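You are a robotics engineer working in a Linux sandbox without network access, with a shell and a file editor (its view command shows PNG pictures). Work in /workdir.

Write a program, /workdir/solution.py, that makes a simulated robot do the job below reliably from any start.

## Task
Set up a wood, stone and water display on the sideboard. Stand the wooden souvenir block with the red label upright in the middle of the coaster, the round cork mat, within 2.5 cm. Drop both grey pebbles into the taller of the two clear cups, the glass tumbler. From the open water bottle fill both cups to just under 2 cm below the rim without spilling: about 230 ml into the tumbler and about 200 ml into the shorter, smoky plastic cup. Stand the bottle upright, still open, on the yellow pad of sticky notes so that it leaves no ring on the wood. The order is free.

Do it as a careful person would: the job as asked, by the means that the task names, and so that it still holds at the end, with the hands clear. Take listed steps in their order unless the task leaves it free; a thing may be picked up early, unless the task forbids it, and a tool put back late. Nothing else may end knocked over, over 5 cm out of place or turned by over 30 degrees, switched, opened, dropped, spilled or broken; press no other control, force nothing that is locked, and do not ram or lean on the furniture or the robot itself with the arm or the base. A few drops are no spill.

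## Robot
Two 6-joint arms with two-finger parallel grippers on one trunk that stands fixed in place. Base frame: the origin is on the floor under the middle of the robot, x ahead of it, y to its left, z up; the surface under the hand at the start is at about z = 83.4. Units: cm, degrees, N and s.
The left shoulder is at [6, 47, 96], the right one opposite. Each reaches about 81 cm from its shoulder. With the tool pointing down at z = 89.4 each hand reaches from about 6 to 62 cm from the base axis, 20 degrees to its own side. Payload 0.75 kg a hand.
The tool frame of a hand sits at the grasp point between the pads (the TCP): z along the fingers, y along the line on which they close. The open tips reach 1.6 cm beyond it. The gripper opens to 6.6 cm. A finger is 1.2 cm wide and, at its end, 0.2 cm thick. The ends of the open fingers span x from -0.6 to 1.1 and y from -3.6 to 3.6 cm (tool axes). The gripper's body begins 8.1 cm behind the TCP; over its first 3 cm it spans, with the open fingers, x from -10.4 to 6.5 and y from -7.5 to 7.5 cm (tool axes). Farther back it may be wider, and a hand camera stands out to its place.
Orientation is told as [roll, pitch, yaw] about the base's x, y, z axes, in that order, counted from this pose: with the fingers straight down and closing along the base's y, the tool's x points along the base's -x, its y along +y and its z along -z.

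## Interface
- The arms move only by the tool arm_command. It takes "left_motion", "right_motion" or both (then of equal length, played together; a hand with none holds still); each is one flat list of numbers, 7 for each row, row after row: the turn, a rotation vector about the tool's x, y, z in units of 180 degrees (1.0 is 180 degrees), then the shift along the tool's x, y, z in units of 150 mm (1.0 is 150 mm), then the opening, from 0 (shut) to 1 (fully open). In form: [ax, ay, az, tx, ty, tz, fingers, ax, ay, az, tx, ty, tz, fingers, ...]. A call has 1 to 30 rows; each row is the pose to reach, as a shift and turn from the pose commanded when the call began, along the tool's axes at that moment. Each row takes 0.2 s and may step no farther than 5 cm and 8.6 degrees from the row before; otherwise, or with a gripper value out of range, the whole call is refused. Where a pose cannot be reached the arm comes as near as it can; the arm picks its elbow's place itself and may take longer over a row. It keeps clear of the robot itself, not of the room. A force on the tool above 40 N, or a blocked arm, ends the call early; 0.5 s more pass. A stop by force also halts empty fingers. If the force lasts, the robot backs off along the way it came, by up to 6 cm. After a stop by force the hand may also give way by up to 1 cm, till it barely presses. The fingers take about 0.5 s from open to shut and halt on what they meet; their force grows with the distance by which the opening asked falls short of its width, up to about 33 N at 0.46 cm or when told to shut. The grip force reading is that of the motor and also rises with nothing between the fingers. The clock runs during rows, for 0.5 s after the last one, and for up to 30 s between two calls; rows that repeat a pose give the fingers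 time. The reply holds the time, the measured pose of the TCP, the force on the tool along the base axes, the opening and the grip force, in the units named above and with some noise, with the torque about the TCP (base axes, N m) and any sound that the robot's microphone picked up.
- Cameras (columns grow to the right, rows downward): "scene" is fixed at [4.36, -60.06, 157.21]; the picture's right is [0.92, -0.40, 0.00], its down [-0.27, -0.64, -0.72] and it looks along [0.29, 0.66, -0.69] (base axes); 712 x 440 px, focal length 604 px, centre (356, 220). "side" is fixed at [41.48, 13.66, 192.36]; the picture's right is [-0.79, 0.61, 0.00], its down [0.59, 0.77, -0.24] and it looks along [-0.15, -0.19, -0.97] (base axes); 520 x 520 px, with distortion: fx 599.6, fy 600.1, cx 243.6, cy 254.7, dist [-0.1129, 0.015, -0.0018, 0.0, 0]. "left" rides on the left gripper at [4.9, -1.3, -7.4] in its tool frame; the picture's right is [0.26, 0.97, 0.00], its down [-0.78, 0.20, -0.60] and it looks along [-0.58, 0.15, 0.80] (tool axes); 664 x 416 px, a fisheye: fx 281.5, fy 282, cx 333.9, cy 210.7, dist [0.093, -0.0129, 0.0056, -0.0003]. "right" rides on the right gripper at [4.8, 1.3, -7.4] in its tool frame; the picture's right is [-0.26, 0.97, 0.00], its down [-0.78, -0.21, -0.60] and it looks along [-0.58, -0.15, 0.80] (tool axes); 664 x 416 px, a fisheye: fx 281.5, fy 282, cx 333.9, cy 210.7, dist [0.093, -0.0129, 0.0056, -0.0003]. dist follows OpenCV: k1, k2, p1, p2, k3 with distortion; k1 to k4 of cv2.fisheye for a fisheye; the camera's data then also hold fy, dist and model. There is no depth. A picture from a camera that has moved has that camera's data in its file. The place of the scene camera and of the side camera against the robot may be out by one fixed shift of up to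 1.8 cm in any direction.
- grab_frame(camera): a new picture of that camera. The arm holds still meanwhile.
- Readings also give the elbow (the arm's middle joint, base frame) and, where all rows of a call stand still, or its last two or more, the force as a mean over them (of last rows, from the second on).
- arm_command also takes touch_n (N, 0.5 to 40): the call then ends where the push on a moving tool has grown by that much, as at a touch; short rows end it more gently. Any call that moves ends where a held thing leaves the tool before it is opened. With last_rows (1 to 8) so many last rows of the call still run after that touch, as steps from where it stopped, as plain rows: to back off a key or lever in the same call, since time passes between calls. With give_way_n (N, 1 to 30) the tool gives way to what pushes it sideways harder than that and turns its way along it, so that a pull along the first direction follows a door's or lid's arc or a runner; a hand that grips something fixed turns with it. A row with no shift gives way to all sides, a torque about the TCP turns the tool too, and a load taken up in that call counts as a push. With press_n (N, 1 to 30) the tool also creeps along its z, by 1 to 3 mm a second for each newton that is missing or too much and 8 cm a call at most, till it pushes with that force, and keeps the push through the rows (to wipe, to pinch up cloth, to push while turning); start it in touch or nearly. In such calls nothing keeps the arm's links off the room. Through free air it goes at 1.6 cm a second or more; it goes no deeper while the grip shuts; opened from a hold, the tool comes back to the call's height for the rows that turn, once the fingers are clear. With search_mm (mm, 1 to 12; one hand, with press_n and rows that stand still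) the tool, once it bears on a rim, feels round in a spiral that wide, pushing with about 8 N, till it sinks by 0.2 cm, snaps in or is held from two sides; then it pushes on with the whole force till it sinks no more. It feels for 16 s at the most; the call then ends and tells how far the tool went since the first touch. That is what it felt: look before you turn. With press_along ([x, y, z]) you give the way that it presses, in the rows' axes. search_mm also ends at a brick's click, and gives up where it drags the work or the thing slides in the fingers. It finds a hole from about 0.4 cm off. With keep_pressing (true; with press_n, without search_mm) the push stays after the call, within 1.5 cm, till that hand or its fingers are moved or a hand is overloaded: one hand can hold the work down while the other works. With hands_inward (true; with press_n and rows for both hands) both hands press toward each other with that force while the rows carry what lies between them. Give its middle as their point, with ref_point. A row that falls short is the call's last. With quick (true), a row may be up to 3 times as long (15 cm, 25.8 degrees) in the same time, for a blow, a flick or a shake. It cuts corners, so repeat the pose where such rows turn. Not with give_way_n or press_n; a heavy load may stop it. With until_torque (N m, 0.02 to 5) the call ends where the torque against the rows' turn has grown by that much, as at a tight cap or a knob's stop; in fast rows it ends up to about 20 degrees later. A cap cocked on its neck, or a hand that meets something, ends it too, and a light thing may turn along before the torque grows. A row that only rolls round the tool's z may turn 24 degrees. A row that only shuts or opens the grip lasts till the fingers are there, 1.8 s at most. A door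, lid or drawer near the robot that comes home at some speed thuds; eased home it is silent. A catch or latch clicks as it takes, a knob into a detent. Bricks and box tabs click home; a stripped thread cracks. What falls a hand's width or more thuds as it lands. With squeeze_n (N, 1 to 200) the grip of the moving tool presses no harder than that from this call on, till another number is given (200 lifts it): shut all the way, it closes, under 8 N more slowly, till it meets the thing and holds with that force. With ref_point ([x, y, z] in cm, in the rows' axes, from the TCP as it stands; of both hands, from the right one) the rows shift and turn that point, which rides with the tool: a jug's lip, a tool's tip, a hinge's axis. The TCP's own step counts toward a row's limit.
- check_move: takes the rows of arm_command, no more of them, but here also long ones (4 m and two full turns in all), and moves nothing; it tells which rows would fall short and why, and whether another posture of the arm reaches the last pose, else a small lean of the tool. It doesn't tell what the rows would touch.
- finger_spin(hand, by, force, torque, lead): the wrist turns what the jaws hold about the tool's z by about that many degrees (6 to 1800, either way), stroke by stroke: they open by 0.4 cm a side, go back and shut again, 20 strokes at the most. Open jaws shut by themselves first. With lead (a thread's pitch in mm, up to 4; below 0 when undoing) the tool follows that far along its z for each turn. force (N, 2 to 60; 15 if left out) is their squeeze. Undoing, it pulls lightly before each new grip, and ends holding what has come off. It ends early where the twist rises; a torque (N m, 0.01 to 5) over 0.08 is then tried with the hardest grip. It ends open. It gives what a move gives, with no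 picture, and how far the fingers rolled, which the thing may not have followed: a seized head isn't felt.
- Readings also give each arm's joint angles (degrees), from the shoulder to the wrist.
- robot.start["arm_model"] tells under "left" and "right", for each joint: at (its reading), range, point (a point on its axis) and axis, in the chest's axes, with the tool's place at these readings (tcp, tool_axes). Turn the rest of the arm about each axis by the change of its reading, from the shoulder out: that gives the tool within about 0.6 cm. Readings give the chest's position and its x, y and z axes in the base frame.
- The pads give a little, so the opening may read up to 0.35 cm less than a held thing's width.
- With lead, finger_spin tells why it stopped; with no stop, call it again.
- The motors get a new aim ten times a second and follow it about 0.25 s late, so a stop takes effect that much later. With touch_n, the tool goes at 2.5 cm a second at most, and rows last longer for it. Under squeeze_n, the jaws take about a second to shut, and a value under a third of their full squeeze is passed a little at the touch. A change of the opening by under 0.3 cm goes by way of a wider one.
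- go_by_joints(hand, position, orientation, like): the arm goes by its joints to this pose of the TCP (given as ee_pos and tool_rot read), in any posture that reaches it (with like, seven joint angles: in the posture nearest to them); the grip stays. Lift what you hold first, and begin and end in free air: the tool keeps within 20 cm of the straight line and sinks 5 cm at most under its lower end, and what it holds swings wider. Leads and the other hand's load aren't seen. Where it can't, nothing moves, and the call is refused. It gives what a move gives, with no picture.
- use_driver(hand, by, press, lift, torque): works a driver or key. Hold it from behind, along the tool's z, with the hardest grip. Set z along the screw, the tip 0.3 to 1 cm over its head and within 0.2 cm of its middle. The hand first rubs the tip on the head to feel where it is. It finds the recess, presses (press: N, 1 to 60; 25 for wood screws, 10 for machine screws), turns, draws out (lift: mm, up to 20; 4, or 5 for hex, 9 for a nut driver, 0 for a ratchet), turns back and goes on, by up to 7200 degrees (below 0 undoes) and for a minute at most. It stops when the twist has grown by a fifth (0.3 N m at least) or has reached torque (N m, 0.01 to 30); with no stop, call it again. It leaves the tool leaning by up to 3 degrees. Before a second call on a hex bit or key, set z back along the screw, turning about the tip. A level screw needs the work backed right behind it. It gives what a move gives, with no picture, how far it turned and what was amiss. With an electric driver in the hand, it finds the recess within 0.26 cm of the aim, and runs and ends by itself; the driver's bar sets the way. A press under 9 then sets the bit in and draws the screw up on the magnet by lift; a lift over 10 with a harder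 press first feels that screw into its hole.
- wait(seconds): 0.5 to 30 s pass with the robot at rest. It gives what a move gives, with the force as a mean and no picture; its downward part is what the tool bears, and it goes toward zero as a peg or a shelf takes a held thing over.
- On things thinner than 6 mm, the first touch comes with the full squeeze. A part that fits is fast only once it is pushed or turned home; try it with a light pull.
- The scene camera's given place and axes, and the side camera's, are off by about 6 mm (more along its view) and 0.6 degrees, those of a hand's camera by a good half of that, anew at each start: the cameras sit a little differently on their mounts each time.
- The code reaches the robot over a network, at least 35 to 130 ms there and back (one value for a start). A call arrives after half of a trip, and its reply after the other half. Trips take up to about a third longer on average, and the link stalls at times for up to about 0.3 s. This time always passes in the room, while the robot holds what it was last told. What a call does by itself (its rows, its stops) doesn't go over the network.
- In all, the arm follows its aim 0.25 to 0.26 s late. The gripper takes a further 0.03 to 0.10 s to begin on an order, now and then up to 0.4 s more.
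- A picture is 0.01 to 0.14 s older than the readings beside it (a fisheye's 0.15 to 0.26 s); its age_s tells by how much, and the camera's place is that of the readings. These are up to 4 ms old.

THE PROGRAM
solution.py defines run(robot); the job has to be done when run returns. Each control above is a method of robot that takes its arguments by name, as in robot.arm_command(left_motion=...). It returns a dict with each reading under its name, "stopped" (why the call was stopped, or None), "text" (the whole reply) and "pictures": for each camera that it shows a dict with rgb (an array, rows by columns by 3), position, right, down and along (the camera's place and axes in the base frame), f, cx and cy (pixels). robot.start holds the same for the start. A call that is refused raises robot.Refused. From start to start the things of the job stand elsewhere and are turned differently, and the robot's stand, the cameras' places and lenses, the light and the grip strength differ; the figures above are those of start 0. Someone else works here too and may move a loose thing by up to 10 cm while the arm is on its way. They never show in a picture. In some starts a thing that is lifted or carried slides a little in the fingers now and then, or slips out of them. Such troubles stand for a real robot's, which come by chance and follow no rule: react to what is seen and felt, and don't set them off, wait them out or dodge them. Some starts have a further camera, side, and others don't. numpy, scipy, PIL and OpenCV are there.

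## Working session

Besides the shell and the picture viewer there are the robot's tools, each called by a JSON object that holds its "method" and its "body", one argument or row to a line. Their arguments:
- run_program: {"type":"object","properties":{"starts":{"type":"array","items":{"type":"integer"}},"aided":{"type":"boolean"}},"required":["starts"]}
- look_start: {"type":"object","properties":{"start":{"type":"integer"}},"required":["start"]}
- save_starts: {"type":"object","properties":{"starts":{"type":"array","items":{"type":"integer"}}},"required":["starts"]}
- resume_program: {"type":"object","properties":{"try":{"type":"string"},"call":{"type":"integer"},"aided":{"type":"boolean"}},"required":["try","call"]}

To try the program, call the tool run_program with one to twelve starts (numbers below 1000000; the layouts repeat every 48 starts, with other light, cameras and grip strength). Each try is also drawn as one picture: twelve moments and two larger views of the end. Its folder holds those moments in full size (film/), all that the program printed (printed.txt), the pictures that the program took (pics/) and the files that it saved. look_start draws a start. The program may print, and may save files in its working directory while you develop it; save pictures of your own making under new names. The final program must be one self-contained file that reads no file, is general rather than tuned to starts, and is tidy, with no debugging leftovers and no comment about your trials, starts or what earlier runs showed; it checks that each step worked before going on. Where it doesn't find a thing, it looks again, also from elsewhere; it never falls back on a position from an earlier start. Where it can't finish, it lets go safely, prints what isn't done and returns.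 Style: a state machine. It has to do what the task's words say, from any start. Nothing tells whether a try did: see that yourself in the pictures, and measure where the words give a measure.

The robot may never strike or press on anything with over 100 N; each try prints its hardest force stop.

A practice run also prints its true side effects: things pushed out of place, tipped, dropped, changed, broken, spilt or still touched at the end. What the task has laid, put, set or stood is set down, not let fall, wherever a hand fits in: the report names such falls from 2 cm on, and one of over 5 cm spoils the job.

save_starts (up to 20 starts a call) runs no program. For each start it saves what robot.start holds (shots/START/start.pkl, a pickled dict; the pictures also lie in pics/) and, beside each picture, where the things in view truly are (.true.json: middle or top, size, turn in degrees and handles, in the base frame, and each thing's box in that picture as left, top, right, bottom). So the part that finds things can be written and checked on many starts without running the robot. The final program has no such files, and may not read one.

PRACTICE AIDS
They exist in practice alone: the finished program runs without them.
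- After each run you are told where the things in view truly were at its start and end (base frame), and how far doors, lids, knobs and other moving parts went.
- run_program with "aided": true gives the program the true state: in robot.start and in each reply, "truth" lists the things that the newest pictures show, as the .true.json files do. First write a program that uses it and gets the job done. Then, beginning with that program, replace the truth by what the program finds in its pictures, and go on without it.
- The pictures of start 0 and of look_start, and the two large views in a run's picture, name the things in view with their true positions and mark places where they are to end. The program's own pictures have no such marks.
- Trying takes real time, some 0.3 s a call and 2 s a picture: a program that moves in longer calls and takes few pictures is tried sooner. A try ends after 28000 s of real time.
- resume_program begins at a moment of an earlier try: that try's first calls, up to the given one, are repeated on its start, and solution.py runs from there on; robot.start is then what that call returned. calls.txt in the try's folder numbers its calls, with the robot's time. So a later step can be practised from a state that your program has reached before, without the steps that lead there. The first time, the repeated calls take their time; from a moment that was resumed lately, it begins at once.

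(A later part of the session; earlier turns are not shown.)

```bash
cd /workdir && cut -c1-200 runs/010_start2/dev.txt | head -112; tail -1 runs/010_start2/dev.txt
```

```text
  0   0.0 == survey None
 32  28.2     wall 0.65@[ 58.5 -25. ] coaster 0.85[ 0.1 -0.2] block 0.69[0.1 0. ] trophy 0.52[-0.4 -0.3] chest 0.71[ 0.1 -0.2] bottle 0.72[-0.3 -0. ] tumbler 0.56[-0.1 -0.2] cup 0.63[
 32  28.2    0.  0.2] pad 0.70[ 0. -0.] lid 0.68[-0.3 -0.1] pebble 1 0.64[-0.3 -0.2] pebble 2 0.56[-0.5 -0.1] lamp 0.65@[ 50.5 -48.3]
 32  28.2    offsets [array([-0.2, -0.3, -0.1,  1.4, -0.5,  0.5]), array([-0.3, -0.1, -0.2,  0.8,  0.1, -2.1])]
 32  28.2 == pick_block block
 32  28.2    choice grasp the block cost 5.1 [21.  1.] q [ 40.  11.  91.  26.  61. -60.]
 35  48.6    spot block v12 right range 27 scores [0.56 0.61 0.35] err [-0.14  0.69  0.1 ] yaw 0 tilt 0.9
 40  54.7    grasp right err [0.19 0.08 0.17] 0.6deg F [-8. -7.  1.] w 0.93
 43  58.3 == place_block block
 45  59.1    held v13 [0.46 0.35 0.41] seen-grip [ 0.29 -0.11  0.12] [ 0.7 -1.  -0.3] tilt 1.0 true tilt 1 centre err [-0.11  0.59 -0.05]
 45  59.1    choice set the block down cost 1.7 0.01 q [ 62.  42.  52.  15.  60. -34.]
 45  59.1    choice watch the coaster cost 0.9 [-52.5  52.   26. ] q [ 52. -31. 147.   0.  26.  -0.]
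 52  69.2    held v14 [0.35 0.35 0.33] seen-grip [ 0.18 -0.14 -0.39] [ 1.6 -0.2 -0.2] tilt 0.4 true tilt 1 centre err [-0.05  0.52  0.07]
 54  70.1    spot coaster v15 left range 26 scores [0.6  0.6  0.35] err [-0.02  0.06  0.19] yaw 0 tilt 0.2
 66  79.3    touch_down right err [0.1  0.18 0.  ] 1.2deg F [-0. -1.  1.] w 0.93 above [ 0.1   0.18 -0.05]
 69  81.4    release right err [ 0.02 -0.07 -0.18] 0.3deg F [-2. -4.  0.] w 6.59
 72  84.5    spot block v17 left range 26 scores [0.45 0.52 0.4 ] err [0.03 0.36 0.17] yaw 3 tilt 0.7
 72  84.5    spot coaster v17 left range 26 scores [0.49 0.49 0.35] err [-0.01 -0.03  0.06] yaw 0 tilt 0.1
 72  84.5 == pick_pebble pebble 1
 72  84.5    choice grasp the pebble cost 2.3 [-60.  80.   0.] q [ 33.  33.  67. -10.  81.  95.]
 78  98.0    spot pebble 1 v18 right range 18 scores [0.72 0.72 0.24] err [-0.09 -0.11  0.08] yaw 0 tilt 0.1
 87 106.2    touch_down right err [ 0.1  -0.05 -0.06] 0.4deg F [-2. -1.  8.] w 4.60 above [ 0.1  -0.05  0.11]
 89 109.2    grasp right err [-0.03 -0.03  0.02] 0.1deg F [ 6.  5. 12.] w 1.91
 91 112.1 == drop_pebble pebble 1
 91 112.1    choice reach into the tumbler cost 0.2 [-45.  90.] q [52.  7. 93. -0. 80. 97.]
 94 115.0    spot tumbler v19 right range 23 scores [0.45 0.51 0.19] err [ 0.12 -0.25  0.18] yaw 0 tilt 0.1
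101 123.0    release right err [0.14 0.11 0.21] 0.2deg F [ 1.  1. -0.] w 2.89
104 125.8    TRUTH MOVED pebble2.0 [30.4, -15.8, 97.7] -> [31.3, -13.7, 85.5] tilt 31
104 125.8 == pick_pebble pebble 2
104 125.8    choice grasp the pebble cost 3.7 [105.  90.   0.] q [ 39.   3. 112.   0.  65. -66.]
108 134.3    spot pebble 2 v21 right range 17 scores [0.69 0.69 0.13] err [-0.48  0.25 -0.14] yaw 0 tilt 0.0
116 141.8    touch_down right err [ 0.04  0.01 -0.11] 0.3deg F [3. 1. 8.] w 4.64 above [0.04 0.01 0.31]
118 144.7    grasp right err [-0.23 -0.02 -0.13] 0.2deg F [-1.  1. 12.] w 2.45
120 147.6 == drop_pebble pebble 2
120 147.6    choice reach into the tumbler cost 0.1 [120.  90.] q [ 53.   8.  92.   0.  80. -67.]
123 150.2    spot tumbler v22 right range 24 scores [0.33 0.67 0.2 ] err [-0.35  0.45  0.17] yaw 0 tilt 0.9
127 155.8    release right err [0.05 0.03 0.04] 0.3deg F [-1. -1. -2.] w 3.44
130 158.6    TRUTH MOVED pebble3.0 [30.5, -16.4, 98.7] -> [30.0, -15.4, 85.3] tilt 0
130 158.6 == pick_bottle tumbler
130 158.6    choice grasp the bottle cost 0.0 -0.52 q [ 55.  16. 130. -88.  79. 146.]
135 168.8    spot bottle v24 right range 21 scores [0.59 0.59 0.24] err [-0.33 -0.1   0.06] yaw -0 tilt 0.4
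139 173.0    spot bottle v25 right range 16 scores [0.53 0.55 0.  ] err [ 0.05 -0.31  0.  ] yaw 0 tilt 0.3
145 180.7    grasp right err [0.15 0.04 0.12] 0.4deg F [-1. -2.  7.] w 5.77
147 181.5    held v26 [0.58 0.55 0.53] seen-grip [-0.1   0.22  0.19] [ 0.7 -0.1  0. ] tilt 0.4 true tilt 1 centre err [ 0.16 -0.22 -0.01]
150 185.8 == pour tumbler
152 186.6    held v27 [0.58 0.56 0.55] seen-grip [-0.12  0.25  0.19] [ 0.9 -0.   0. ] tilt 0.3 true tilt 1 centre err [ 0.23 -0.2  -0.07]
152 186.6    choice pour into the tumbler cost 1.0 [52.5 90.   1.2] q [ 20.   4. 126.  58.  85. -89.]
152 186.6    choice watch the tumbler cost 0.5 [-67.5  52.   22. ] q [70. 19. 85. -2. 38.  4.]
155 193.1    spot tumbler v28 left range 26 scores [0.54 0.57 0.14] err [ 0.16 -0.    0.22] yaw 0 tilt 0.2
161 209.2    held v29 [0.55 0.51 0.35] seen-grip [-0.16  0.3   0.11] [ 0.9  0.2 -0. ] tilt 44.5 true tilt 45 centre err [ 0.04  0.2  -0.05]
163 210.1    spot tumbler v30 left range 26 scores [0.55 0.56 0.15] err [ 0.15 -0.01  0.34] yaw 0 tilt 0.5
167 212.6    level v31 tilt 50.1 50 peak 7.15 (0.8) est 1.36+-0.05 bias 0.0 ease 27 content 478 err [0.11 0.03 0.06] 0.2deg F [-13.  -5.  -6.] w 5.75
170 214.2    level v32 tilt 55.6 56 peak 1.05 (1.4) est 1.40+-0.08 bias 0.0 ease 27 content 477 err [ 0.1   0.04 -0.01] 0.3deg F [-14.  -5.  -6.] w 5.75
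173 215.8    level v33 tilt 61.5 62 peak 1.20 (2.4) est 1.43+-0.11 bias -0.1 ease 27 content 476 err [-0.07 -0.04  0.03] 0.1deg F [-14.  -5.  -4.] w 5.75
176 217.4    level v34 tilt 67.2 68 peak 8.40 (1.8) est 1.55+-0.17 bias 0.0 ease 27 content 473 err [0.02 0.   0.02] 0.2deg F [-12.  -5.  -4.] w 5.75
179 219.1    level v35 tilt 73.0 73 peak 2.45 (3.0) est 1.89+-0.32 bias 0.5 ease 27 content 458 err [0.07 0.04 0.05] 0.3deg F [-14.  -5.  -4.] w 5.75
182 220.8    level v36 tilt 75.3 76 peak 2.80 (3.6) est 2.87+-0.33 bias 1.5 ease 31 content 434 err [-0.01 -0.03 -0.02] 0.1deg F [-12.  -5.  -5.] w 5.75
185 222.3    level v37 tilt 77.0 77 peak 3.15 (3.3) est 3.26+-0.21 bias 1.5 ease 31 content 418 err [-0.06  0.02 -0.05] 0.3deg F [-13.  -6.  -5.] w 5.75
188 223.9    level v38 tilt 78.5 79 peak 3.55 (2.1) est 3.68+-0.24 bias 1.3 ease 31 content 402 err [ 0.02 -0.08  0.02] 0.1deg F [-13.  -4.  -5.] w 5.75
191 225.5    level v39 tilt 79.8 80 peak 8.40 (2.5) est 4.10+-0.23 bias 1.0 ease 30 content 388 err [0.02 0.05 0.07] 0.2deg F [-13.  -5.  -4.] w 5.75
194 227.1    level v40 tilt 80.6 81 peak 4.35 (2.1) est 4.37+-0.24 bias 0.5 ease 30 content 378 err [-0.06 -0.04  0.02] 0.2deg F [-13.  -6.  -4.] w 5.73
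197 228.7    level v41 tilt 82.2 82 peak 4.10 (2.8) est 4.94+-0.34 bias 0.7 ease 30 content 354 err [ 0.06 -0.01  0.05] 0.3deg F [-12.  -6.  -4.] w 5.73
200 230.2    level v42 tilt 82.6 83 peak 4.20 (3.2) est 5.44+-0.40 bias 0.7 ease 30 content 337 err [ 0.04  0.05 -0.02] 0.2deg F [-13.  -5.  -4.] w 5.73
203 231.8    level v43 tilt 83.6 84 peak 4.20 (2.7) est 6.02+-0.29 bias 0.8 ease 31 content 313 err [-0.03  0.   -0.05] 0.2deg F [-13.  -5.  -3.] w 5.73
206 233.4    level v44 tilt 84.8 85 peak 6.40 (2.7) est 6.51+-0.20 bias 0.8 ease 30 content 292 err [ 0.02  0.06 -0.03] 0.4deg F [-5. -2. -2.] w 5.73
209 235.0    level v45 tilt 84.8 85 peak 6.90 (3.0) est 6.93+-0.12 bias 0.8 ease 30 content 275 err [ 0.1  -0.   -0.03] 0.3deg F [-2. -1. -0.] w 5.73
215 240.8    level v46 tilt 45.4 45 peak 7.35 (3.1) est 7.34+-0.12 bias 1.1 ease 29 content 260 err [-0.08 -0.04 -0.23] 0.6deg F [14.  4. -6.] w 5.73
215 240.8 == pour cup
217 241.6    held v47 [0.47 0.42 0.33] seen-grip [-0.24  0.24  0.1 ] [0.5 0.8 0. ] tilt 45.3 true tilt 45 centre err [ 0.02  0.25 -0.09]
217 241.6    choice pour into the cup cost 3.1 [-15.   65.    2.5] q [ 55.   8. 107. -34.  24.  79.]
217 241.6    choice watch the cup cost 1.9 [-60.  52.  35.] q [ 51.   5.  93.   8.  44. -14.]
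220 245.3    spot cup v48 left range 36 scores [0.44 0.46 0.2 ] err [-0.06  0.25  0.48] yaw -0 tilt 0.3
225 256.8    held v49 [0.55 0.52 0.42] seen-grip [0.14 0.09 0.01] [-0.3 -1.6 -0. ] tilt 44.9 true tilt 44 centre err [ 0.19  0.04 -0.05]
227 257.7    spot cup v50 left range 37 scores [0.45 0.46 0.18] err [-0.03  0.19  0.47] yaw -0 tilt 0.4
231 263.6    level v51 tilt 84.7 83 peak 0.20 (0.8) est 0.38+-0.07 bias 1.1 ease 29 content 258 err [0.04 0.02 0.05] 0.2deg F [-13. -11.  -5.] w 5.73
234 265.2    level v52 tilt 86.6 85 peak 4.35 (1.0) est 0.96+-0.17 bias 1.1 ease 29 content 240 err [ 0.02 -0.01  0.03] 0.1deg F [-14. -11.  -6.] w 5.73
237 266.8    level v53 tilt 87.4 86 peak 5.10 (2.3) est 1.63+-0.26 bias 1.1 ease 29 content 219 err [ 0.01  0.03 -0.01] 0.2deg F [-14. -11.  -5.] w 5.73
240 268.4    level v54 tilt 88.5 87 peak 1.25 (2.2) est 2.19+-0.36 bias 1.1 ease 29 content 202 err [0.08 0.03 0.09] 0.4deg F [-13. -10.  -5.] w 5.73
243 270.0    level v55 tilt 89.5 88 peak 1.70 (3.4) est 2.47+-0.60 bias 0.6 ease 28 content 191 err [-0.04 -0.   -0.02] 0.3deg F [-13. -11.  -6.] w 5.73
246 271.6    level v56 tilt 90.5 89 peak 5.25 (2.0) est 2.38+-0.68 bias 0.2 ease 27 content 181 err [-0.05  0.02  0.  ] 0.1deg F [-14. -10.  -6.] w 5.73
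249 273.1    level v57 tilt 91.7 90 peak 2.80 (3.7) est 2.75+-0.29 bias -0.5 ease 24 content 178 err [ 0.07 -0.01  0.04] 0.3deg F [-14. -11.  -6.] w 5.73
252 274.7    level v58 tilt 92.5 91 peak 3.25 (3.7) est 3.30+-0.15 bias -0.6 ease 24 content 160 err [0.03 0.06 0.11] 0.1deg F [-14. -12.  -4.] w 5.73
255 276.3    level v59 tilt 93.5 92 peak 3.65 (3.2) est 3.76+-0.13 bias -0.7 ease 23 content 143 err [0.07 0.05 0.15] 0.4deg F [-8. -6. -2.] w 5.72
258 277.9    level v60 tilt 94.9 93 peak 3.60 (3.0) est 4.16+-0.21 bias -0.9 ease 22 content 125 err [-0.11 -0.04 -0.08] 0.5deg F [-14. -10.  -5.] w 5.72
261 279.5    level v61 tilt 95.4 94 peak 3.60 (3.0) est 4.67+-0.26 bias -1.0 ease 22 content 106 err [-0.04  0.    0.03] 0.1deg F [-15. -11.  -4.] w 5.72
264 281.1    level v62 tilt 95.3 94 peak 3.55 (3.0) est 5.05+-0.28 bias -1.0 ease 22 content 92 err [ 0.07 -0.03  0.13] 0.1deg F [-13. -11.  -4.] w 5.72
267 282.7    level v63 tilt 95.5 94 peak 3.55 (3.1) est 5.34+-0.36 bias -1.0 ease 22 content 81 err [0.12 0.06 0.15] 0.4deg F [-9. -6. -2.] w 5.70
272 288.6    level v64 tilt 45.5 43 peak 5.85 (3.7) est 5.82+-0.21 bias -0.6 ease 22 content 71 err [ 0.04 -0.15 -0.94] 1.6deg F [11. 14. -3.] w 5.70
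272 288.6 == stand_bottle bottle
272 288.6    choice stand the bottle on the pad cost 0.0 -0.26 q [ 39.  29. 104. -87.  78. 131.]
272 288.6    choice watch the pad cost 5.1 [-30.  36.  52.] q [ 94.  46.  44. -51.  69.  74.]
277 301.3    held v65 [0.54 0.4  0.38] seen-grip [0.06 0.05 0.1 ] [-0.4 -0.9  0. ] tilt 0.2 true tilt 2 centre err [ 0.15 -0.25  0.01]
279 302.2    spot pad v66 left range 52 scores [0.62 0.63 0.63] err [ 0.19 -0.18  0.28] yaw 28 tilt 0.3
291 311.3    touch_down right err [ 0.25 -0.01 -0.  ] 1.1deg F [10.  7.  4.] w 5.70 above [ 0.25 -0.01 -0.22]
294 313.5    release right err [ 0.25 -0.01  0.08] 1.1deg F [ 1.  0. -0.] w 6.62
298 318.1    TRUTH MOVED water bottle [52.8, -34.7, 95.1] -> [53.0, -34.9, 95.1] tilt 0
298 318.1    spot bottle v68 left range 52 scores [0.34 0.34 0.33] NONE
298 318.1 !! Trouble: the bottle is not where it was.
298 318.1 == recover bottle
298 318.1    choice look for the bottle cost 0.4 [-45.  70.  30.] q [ 36.  17.  55. -20. 103.  75.]
301 322.7    choice look for the bottle cost 0.9 [22.5 70.  30. ] q [ 11.  -9.  89.   4.  80. -11.]
304 327.3    refind bottle [69, 70] [(0.53, array([ 53.1, -35.1]))] truth [ 53.  -34.9  84.4]
304 327.3 == pick_bottle bottle
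304 327.3    choice grasp the bottle cost 0.0 -0.52 q [  36.   22.  115. -102.   66.  138.]
308 338.5    spot bottle v71 right range 21 scores [0.56 0.56 0.34] err [-0.22 -0.09  0.08] yaw -0 tilt 0.1
312 342.5    spot bottle v72 right range 17 scores [0.54 0.54 0.07] err [-0.06 -0.    0.15] yaw 0 tilt 0.1
318 350.4    grasp right err [ 0.   -0.02 -0.  ] 0.5deg F [-0.  2.  3.] w 5.82
320 351.1    held v73 [0.59 0.55 0.52] seen-grip [ 0.14 -0.04  0.08] [ 0.9 -0.1  0. ] tilt 0.2 true tilt 1 centre err [-0.07  0.1   0.07]
322 354.6 == stand_bottle bottle
322 354.6    choice stand the bottle on the pad cost 0.0 -0.26 q [ 38.  29. 104. -87.  79. 131.]
322 354.6    choice watch the pad cost 4.9 [-75.  45.  52.] q [ 47.  19.  74.  26.  49. -39.]
327 362.8    held v74 [0.6  0.53 0.42] seen-grip [ 0.1  -0.05  0.08] [0.9 0.1 0. ] tilt 0.2 true tilt 1 centre err [-0.1   0.12  0.02]
516 584.0 real 2034 s, cpu 43 s, pictures 107
```

```bash
cd /workdir && grep -v "pebble\|level" runs/010_start101/dev.txt | cut -c1-180 | sed -n '5,100p'; tail -1 runs/010_start101/dev.txt
```

```text
 32  32.2    choice grasp the block cost 5.3 [15.  1.] q [ 40.  20.  71.  12.  79. 129.]
 35  55.0    spot block v12 left range 27 scores [0.64 0.64 0.25] err [-0.18  0.05 -0.13] yaw 0 tilt 0.3
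 41  62.4    grasp left err [-0.08 -0.03 -0.24] 0.2deg F [ 3. -3.  8.] w 0.93
 44  66.2 == place_block block
 46  67.0    held v13 [0.07 0.12 0.32] seen-grip [-0.23  0.5  -1.86] [2.5 2.2 1. ] tilt 0.5 true tilt 0 centre err [-0.17 -0.29 -0.14]
 46  67.0    choice set the block down cost 1.7 0.0 q [ 29.   3. 111.  15.  60. 112.]
 46  67.0    choice watch the coaster cost 1.5 [45. 45. 26.] q [ 80.  50.  45. -32.  50.  48.]
 51  77.7    held v14 [0.14 0.21 0.15] seen-grip [-0.19 -0.33 -0.98] [-0.9  1.  -2.2] tilt 0.5 true tilt 0 centre err [-0.13 -0.33 -0.13]
 53  78.8    spot coaster v15 right range 26 scores [0.77 0.77 0.31] err [-0.45 -0.46  0.28] yaw -0 tilt 0.8
 59  83.9    touch_down left err [-0.31  0.08  0.02] 0.5deg F [-9.  6. -8.] w 0.93 above [-0.31  0.08  2.1 ]
 62  87.1    release left err [-0.3   0.07  0.07] 0.5deg F [-0.  0.  0.] w 6.60
 65  90.3    TRUTH MOVED wooden souvenir block [36.2, 27.9, 92.8] -> [35.7, 25.9, 90.3] tilt 0
 65  90.3    TRUTH MOVED coaster [36.8, 28.5, 83.7] -> [37.0, 28.1, 83.7] tilt 0
 65  90.3    spot block v17 right range 21 scores [0.25 0.48 0.26] err [-3.96 -1.54 -0.23] yaw -37 tilt 0.7
 65  90.3 !! Trouble: the block is not where it was.
 65  90.3 == recover block
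 65  90.3 == pick_block block
 65  90.3    choice grasp the block cost 3.6 [2. 5.] q [  13.   11.  111. -148.  -77.   53.]
 71 108.2    spot block v18 left range 17 scores [-0.04  0.59  0.42] err [-0.25 -0.81 -0.22] yaw -5 tilt 0.2
 71 108.2 !! Trouble: the block is not where it was.
 71 108.2 == recover block
 71 108.2 == pick_block block
 71 108.2    choice grasp the block cost 2.1 [2. 5.] q [   7.    1.  123. -139.  -61.   70.]
 74 111.3    spot block v19 left range 18 scores [0.46 0.45 0.39] err [-0.12 -0.58 -0.02] yaw -3 tilt 0.7
 78 116.7    grasp left err [-0.02  0.13 -0.09] 0.4deg F [3. 1. 6.] w 4.97
 80 119.5 == place_block block
 82 120.3    held v20 [0.49 0.26 0.24] seen-grip [0.02 0.24 0.21] [-0.3  0.6 -0.1] tilt 0.9 true tilt 0 centre err [-0.08 -0.64 -0.06]
 82 120.3    choice set the block down cost 1.7 -0.06 q [  11.   10.  127. -131.  -50.   63.]
 82 120.3    choice watch the coaster cost 2.6 [90. 52. 35.] q [ 56.  33.  60.  24.  57. -42.]
 88 129.8    held v21 [0.52 0.28 0.38] seen-grip [-0.    0.23  0.18] [-0.2  1.  -0.9] tilt 0.5 true tilt 1 centre err [-0.03 -0.66 -0.07]
 90 130.8    spot coaster v22 right range 35 scores [0.72 0.72 0.42] err [-0.03 -0.05  0.29] yaw -0 tilt 0.6
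103 141.6    touch_down left err [ 0.26 -0.12 -0.07] 1.2deg F [ 1. -0.  4.] w 4.92 above [ 0.26 -0.12 -0.33]
106 144.7    release left err [ 0.22 -0.12 -0.08] 1.0deg F [1. 2. 1.] w 6.59
109 147.9    spot block v24 right range 35 scores [0.49 0.51 0.48] err [ 0.08 -0.71 -0.01] yaw -3 tilt 0.2
109 147.9    spot coaster v24 right range 35 scores [0.57 0.54 0.25] err [0.   0.03 0.36] yaw -0 tilt 0.5
124 172.2    touch_down right err [ 0.15 -0.12 -0.09] 0.6deg F [ 0. -0.  7.] w 4.64 above [ 0.15 -0.12  0.23]
126 175.2    grasp right err [ 0.01 -0.04 -0.08] 0.3deg F [-6. -7.  6.] w 1.84
128 178.2    choice reach into the tumbler cost 0.7 [105.  80.] q [ 50.  37.  47.   8.  90. -55.]
131 183.2    spot tumbler v26 right range 24 scores [0.58 0.58 0.11] err [-0.15  0.34 -0.28] yaw -0 tilt 0.5
136 189.9    release right err [-0.08 -0.01 -0.34] 0.2deg F [ 1.  1. -0.] w 2.83
152 206.3    touch_down right err [ 0.03  0.04 -0.07] 0.4deg F [-5. -7.  4.] w 4.74 above [0.03 0.04 0.14]
154 209.3    grasp right err [ 0.07  0.04 -0.03] 0.4deg F [-4. -4.  4.] w 2.48
156 212.4    choice reach into the tumbler cost 0.7 [75. 80.] q [ 52.  34.  53.   4.  84. -23.]
159 215.4    spot tumbler v29 right range 24 scores [0.62 0.63 0.13] err [ 0.    0.15 -0.02] yaw -0 tilt 0.2
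163 220.8    release right err [ 0.11 -0.06 -0.13] 0.4deg F [-2. -2.  2.] w 3.46
166 223.9 == pick_bottle tumbler
166 223.9    choice grasp the bottle cost 0.0 -0.87 q [ 63.  31. 102. -67.  99. 137.]
170 232.4    spot bottle v31 right range 22 scores [0.6 0.6 0.3] err [-0.62  0.06 -0.13] yaw -0 tilt 0.3
175 237.8    spot bottle v32 right range 16 scores [0.57 0.55 0.23] err [-0.52 -0.15 -0.14] yaw -0 tilt 0.4
181 246.2    grasp right err [ 0.01 -0.07  0.1 ] 0.2deg F [2. 2. 7.] w 5.87
183 247.0    held v33 [0.66 0.55 0.49] seen-grip [-0.01 -0.03  0.25] [1.  0.3 0. ] tilt 0.5 true tilt 1 centre err [-0.38  0.05 -0.17]
186 251.5 == pour tumbler
188 252.3    held v34 [0.66 0.55 0.5 ] seen-grip [-0.02 -0.03  0.25] [1.  0.3 0. ] tilt 0.6 true tilt 0 centre err [-0.34  0.01 -0.12]
188 252.3    choice pour into the tumbler cost 1.0 [45.  90.   1.2] q [ 38.  11. 107.  58.  53. -60.]
188 252.3    choice watch the tumbler cost 0.4 [-52.5  52.   22. ] q [ 59.   6. 104.  -7.  32.  11.]
191 257.8    spot tumbler v35 left range 26 scores [0.57 0.57 0.21] err [-0.26 -0.01  0.03] yaw -0 tilt 0.4
197 273.9    held v36 [0.55 0.41 0.39] seen-grip [ 0.64 -0.7   0.17] [-2.7 -3.3  0. ] tilt 44.6 true tilt 42 centre err [-0.19 -0.1   0.1 ]
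199 275.0    spot tumbler v37 left range 26 scores [0.6  0.6  0.24] err [-0.29 -0.03  0.01] yaw 0 tilt 0.4
253 310.8 == pour cup
255 311.7    held v55 [0.52 0.39 0.37] seen-grip [ 0.6  -0.67  0.15] [-2.4 -3.   0. ] tilt 45.9 true tilt 43 centre err [-0.29 -0.08  0.15]
255 311.7    choice pour into the cup cost 4.0 [ 37.5 102.    4. ] q [ 29.  26.  82.  60.  69. -56.]
255 311.7    choice watch the cup cost 0.2 [-60.  52.  22.] q [ 44.  20.  87.  17.  37. -27.]
258 315.5    spot cup v56 left range 25 scores [0.41 0.46 0.21] err [-0.35 -0.2   0.17] yaw -0 tilt 0.1
262 320.6    held v57 [0.52 0.37 0.35] seen-grip [ 0.51 -0.78  0.05] [-2.6 -2.   0. ] tilt 44.7 true tilt 43 centre err [-0.24 -0.21  0.27]
264 321.7    spot cup v58 left range 24 scores [0.44 0.49 0.29] err [-0.45  0.2   0.41] yaw 0 tilt 0.1
295 347.6 == stand_bottle bottle
295 347.6    choice stand the bottle on the pad cost 0.0 0.26 q [ 51.  39.  83. -83.  81. 122.]
295 347.6    choice watch the pad cost 2.4 [-82.5  52.   40. ] q [ 37.  32.  55.  28.  67. -50.]
301 361.0    held v68 [0.38 0.57 0.33] seen-grip [ 0.77 -1.06 -0.23] [-4.2 -3.5 -0. ] tilt 0.4 true tilt 7 centre err [-0.45 -0.05  0.34]
303 362.1    spot pad v69 left range 40 scores [0.71 0.72 0.72] err [-0.86  0.41  0.16] yaw 27 tilt 0.3
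313 370.7    touch_down right err [ 0.05  0.06 -0.01] 0.9deg F [-2. -6.  4.] w 5.86 above [0.05 0.06 0.44]
316 373.1    release right err [ 0.05  0.06 -0.01] 0.9deg F [-3. -4. -0.] w 6.61
320 377.9    TRUTH MOVED water bottle [52.4, -19.6, 95.3] -> [53.6, -20.3, 95.1] tilt 0
320 377.9    spot bottle v71 left range 40 scores [0.21 0.5  0.1 ] err [-0.52 -0.27  0.2 ] yaw 15 tilt 0.4
320 377.9    spot pad v71 left range 39 scores [0.6  0.61 0.61] err [-0.94  0.5   0.22] yaw 25 tilt 0.3
320 377.9 !! Trouble: the bottle is not in the middle of the pad.
320 377.9 == recover bottle
320 377.9 == pick_bottle bottle
320 377.9    choice grasp the bottle cost 0.0 -0.61 q [ 51.  39.  84. -84.  81. 122.]
324 384.5    spot bottle v72 right range 21 scores [0.6  0.6  0.54] err [-0.6  -0.05 -0.08] yaw 0 tilt 0.1
331 391.9    spot bottle v73 right range 17 scores [0.55 0.55 0.1 ] err [-0.51 -0.04 -0.07] yaw 0 tilt 0.2
337 400.9    grasp right err [ 0.    0.03 -0.01] 0.4deg F [-1. -2.  5.] w 5.82
339 401.7    held v74 [0.59 0.42 0.39] seen-grip [ 0.21 -0.28  0.21] [-0.4 -0.1  0. ] tilt 0.2 true tilt 0 centre err [-0.48 -0.04 -0.12]
342 407.0 == stand_bottle bottle
342 407.0    choice stand the bottle on the pad cost 0.0 0.09 q [ 52.  37.  89. -87.  78. 125.]
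342 407.0    choice watch the pad cost 2.6 [-75.  52.  40.] q [ 42.  23.  70.  24.  56. -40.]
346 412.9    held v75 [0.57 0.52 0.42] seen-grip [ 0.75 -0.53 -0.13] [-1.6 -2.9  0. ] tilt 0.6 true tilt 4 centre err [-0.45 -0.06  0.24]
348 414.0    spot pad v76 left range 40 scores [0.71 0.71 0.71] err [-0.84  0.64  0.22] yaw 27 tilt 0.2
361 425.0    touch_down right err [ 0.09  0.05 -0.07] 1.0deg F [ 0. -1.  3.] w 5.82 above [0.09 0.05 0.16]
364 427.4    release right err [ 0.1   0.07 -0.05] 0.9deg F [-3. -3.  0.] w 6.62
368 432.2    TRUTH MOVED water bottle [52.5, -19.3, 95.2] -> [53.1, -19.6, 95.1] tilt 0
368 432.2    spot bottle v78 left range 41 scores [0.46 0.47 0.25] err [-0.5  -0.24  0.15] yaw 6 tilt 0.4
368 432.2    spot pad v78 left range 39 scores [0.47 0.54 0.52] err [-1.22  1.37  0.23] yaw 27 tilt 0.3
368 432.2 !! Trouble: the bottle is not in the middle of the pad.
368 432.2 == recover bottle
368 432.2 == pick_bottle bottle
512 613.5 real 2057 s, cpu 43 s, pictures 104
```

```bash
cd /workdir && ls -la . src dev runs && wc -l src/*.py
```

```text
.:
total 140
drwxr-xr-x  9 agent agent  4096 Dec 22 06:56 .
drwxr-xr-x 22 root  root   4096 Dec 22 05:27 ..
-rwxr-xr-x  1 agent agent   323 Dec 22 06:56 build.sh
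drwxr-xr-x  2 agent agent  4096 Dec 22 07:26 dev
drwxr-xr-x  2 agent agent  4096 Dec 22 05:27 pics
drwxr-xr-x 15 agent agent  4096 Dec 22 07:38 runs
drwxr-xr-x 62 agent agent  4096 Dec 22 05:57 shots
-rw-r--r--  1 agent agent 92872 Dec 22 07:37 solution.py
drwxr-xr-x  2 agent agent  4096 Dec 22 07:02 src
drwxr-xr-x  3 agent agent  4096 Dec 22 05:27 start0
drwxr-xr-x  2 agent agent  4096 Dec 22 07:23 v

dev:
total 180
drwxr-xr-x 2 agent agent 4096 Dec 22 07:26 .
drwxr-xr-x 9 agent agent 4096 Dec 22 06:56 ..
-rw-r--r-- 1 agent agent 4344 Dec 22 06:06 base.py
-rw-r--r-- 1 agent agent 1816 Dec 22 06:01 cam.py
-rw-r--r-- 1 agent agent 1529 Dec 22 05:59 e1.py
-rw-r--r-- 1 agent agent 1100 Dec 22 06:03 e2.py
-rw-r--r-- 1 agent agent 2213 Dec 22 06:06 e3.py
-rw-r--r-- 1 agent agent  937 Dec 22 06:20 e4.py
-rw-r--r-- 1 agent agent 3462 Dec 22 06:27 gt.py
-rw-r--r-- 1 agent agent 1264 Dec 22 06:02 kin.py
-rw-r--r-- 1 agent agent 1292 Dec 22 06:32 layouts.py
-rw-r--r-- 1 agent agent 5119 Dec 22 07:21 lib.py
-rw-r--r-- 1 agent agent  769 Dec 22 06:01 mont.py
-rw-r--r-- 1 agent agent  704 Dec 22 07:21 show.py
-rw-r--r-- 1 agent agent 1997 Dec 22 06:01 t1.py
-rw-r--r-- 1 agent agent  879 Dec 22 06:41 t10.py
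-rw-r--r-- 1 agent agent 1480 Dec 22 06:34 t11.py
-rw-r--r-- 1 agent agent  921 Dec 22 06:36 t12.py
-rw-r--r-- 1 agent agent  372 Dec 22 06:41 t13.py
-rw-r--r-- 1 agent agent  738 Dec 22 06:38 t14.py
-rw-r--r-- 1 agent agent  590 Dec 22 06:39 t15.py
-rw-r--r-- 1 agent agent 1719 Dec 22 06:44 t16.py
-rw-r--r-- 1 agent agent  518 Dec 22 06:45 t17.py
-rw-r--r-- 1 agent agent 1075 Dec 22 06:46 t18.py
-rw-r--r-- 1 agent agent 1717 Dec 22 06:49 t19.py
-rw-r--r-- 1 agent agent  868 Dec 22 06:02 t2.py
-rw-r--r-- 1 agent agent 1110 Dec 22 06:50 t20.py
-rw-r--r-- 1 agent agent  501 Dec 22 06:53 t21.py
-rw-r--r-- 1 agent agent  436 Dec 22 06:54 t22.py
-rw-r--r-- 1 agent agent 1168 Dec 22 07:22 t23.py
-rw-r--r-- 1 agent agent  761 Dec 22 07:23 t24.py
-rw-r--r-- 1 agent agent 1378 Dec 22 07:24 t25.py
-rw-r--r-- 1 agent agent  837 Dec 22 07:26 t26.py
-rw-r--r-- 1 agent agent 2010 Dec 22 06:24 t3.py
-rw-r--r-- 1 agent agent 1092 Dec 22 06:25 t4.py
-rw-r--r-- 1 agent agent  858 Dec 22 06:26 t5.py
-rw-r--r-- 1 agent agent  667 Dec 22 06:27 t6.py
-rw-r--r-- 1 agent agent  320 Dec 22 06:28 t7.py
-rw-r--r-- 1 agent agent 2896 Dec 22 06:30 t8.py
-rw-r--r-- 1 agent agent  306 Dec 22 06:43 t9.py
-rw-r--r-- 1 agent agent  452 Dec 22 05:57 tl.py
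-rw-r--r-- 1 agent agent 7792 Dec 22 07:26 wrap.py

runs:
total 60
drwxr-xr-x 15 agent agent 4096 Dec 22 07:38 .
drwxr-xr-x  9 agent agent 4096 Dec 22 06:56 ..
drwxr-xr-x  4 agent agent 4096 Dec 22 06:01 004_start2
drwxr-xr-x  4 agent agent 4096 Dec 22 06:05 005_start2
drwxr-xr-x  4 agent agent 4096 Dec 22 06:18 006_start2
drwxr-xr-x  4 agent agent 4096 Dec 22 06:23 007_start100
drwxr-xr-x  4 agent agent 4096 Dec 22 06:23 007_start101
drwxr-xr-x  4 agent agent 4096 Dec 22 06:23 007_start102
drwxr-xr-x  4 agent agent 4096 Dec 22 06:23 007_start103
drwxr-xr-x  4 agent agent 4096 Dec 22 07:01 008_start101
drwxr-xr-x  4 agent agent 4096 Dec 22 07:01 008_start2
drwxr-xr-x  4 agent agent 4096 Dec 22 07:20 009_start101
drwxr-xr-x  4 agent agent 4096 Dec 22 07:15 009_start2
drwxr-xr-x  4 agent agent 4096 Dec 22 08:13 010_start101
drwxr-xr-x  4 agent agent 4096 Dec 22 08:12 010_start2

src:
total 112
drwxr-xr-x 2 agent agent  4096 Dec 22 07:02 .
drwxr-xr-x 9 agent agent  4096 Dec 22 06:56 ..
-rw-r--r-- 1 agent agent  2482 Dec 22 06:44 00_head.py
-rw-r--r-- 1 agent agent  6904 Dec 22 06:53 10_view.py
-rw-r--r-- 1 agent agent  2518 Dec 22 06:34 20_arm.py
-rw-r--r-- 1 agent agent  5649 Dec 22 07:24 30_calib.py
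-rw-r--r-- 1 agent agent 11991 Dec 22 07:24 40_shapes.py
-rw-r--r-- 1 agent agent  9262 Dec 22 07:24 50_plan.py
-rw-r--r-- 1 agent agent  4791 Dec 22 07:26 55_scene.py
-rw-r--r-- 1 agent agent 10900 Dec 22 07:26 60_hand.py
-rw-r--r-- 1 agent agent  8151 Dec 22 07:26 70_choose.py
-rw-r--r-- 1 agent agent  4611 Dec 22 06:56 80_water.py
-rw-r--r-- 1 agent agent 17805 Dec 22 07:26 90_job.py
   81 src/00_head.py
  154 src/10_view.py
   45 src/20_arm.py
  107 src/30_calib.py
  207 src/40_shapes.py
  173 src/50_plan.py
   86 src/55_scene.py
  235 src/60_hand.py
  144 src/70_choose.py
   92 src/80_water.py
  355 src/90_job.py
 1679 total
```

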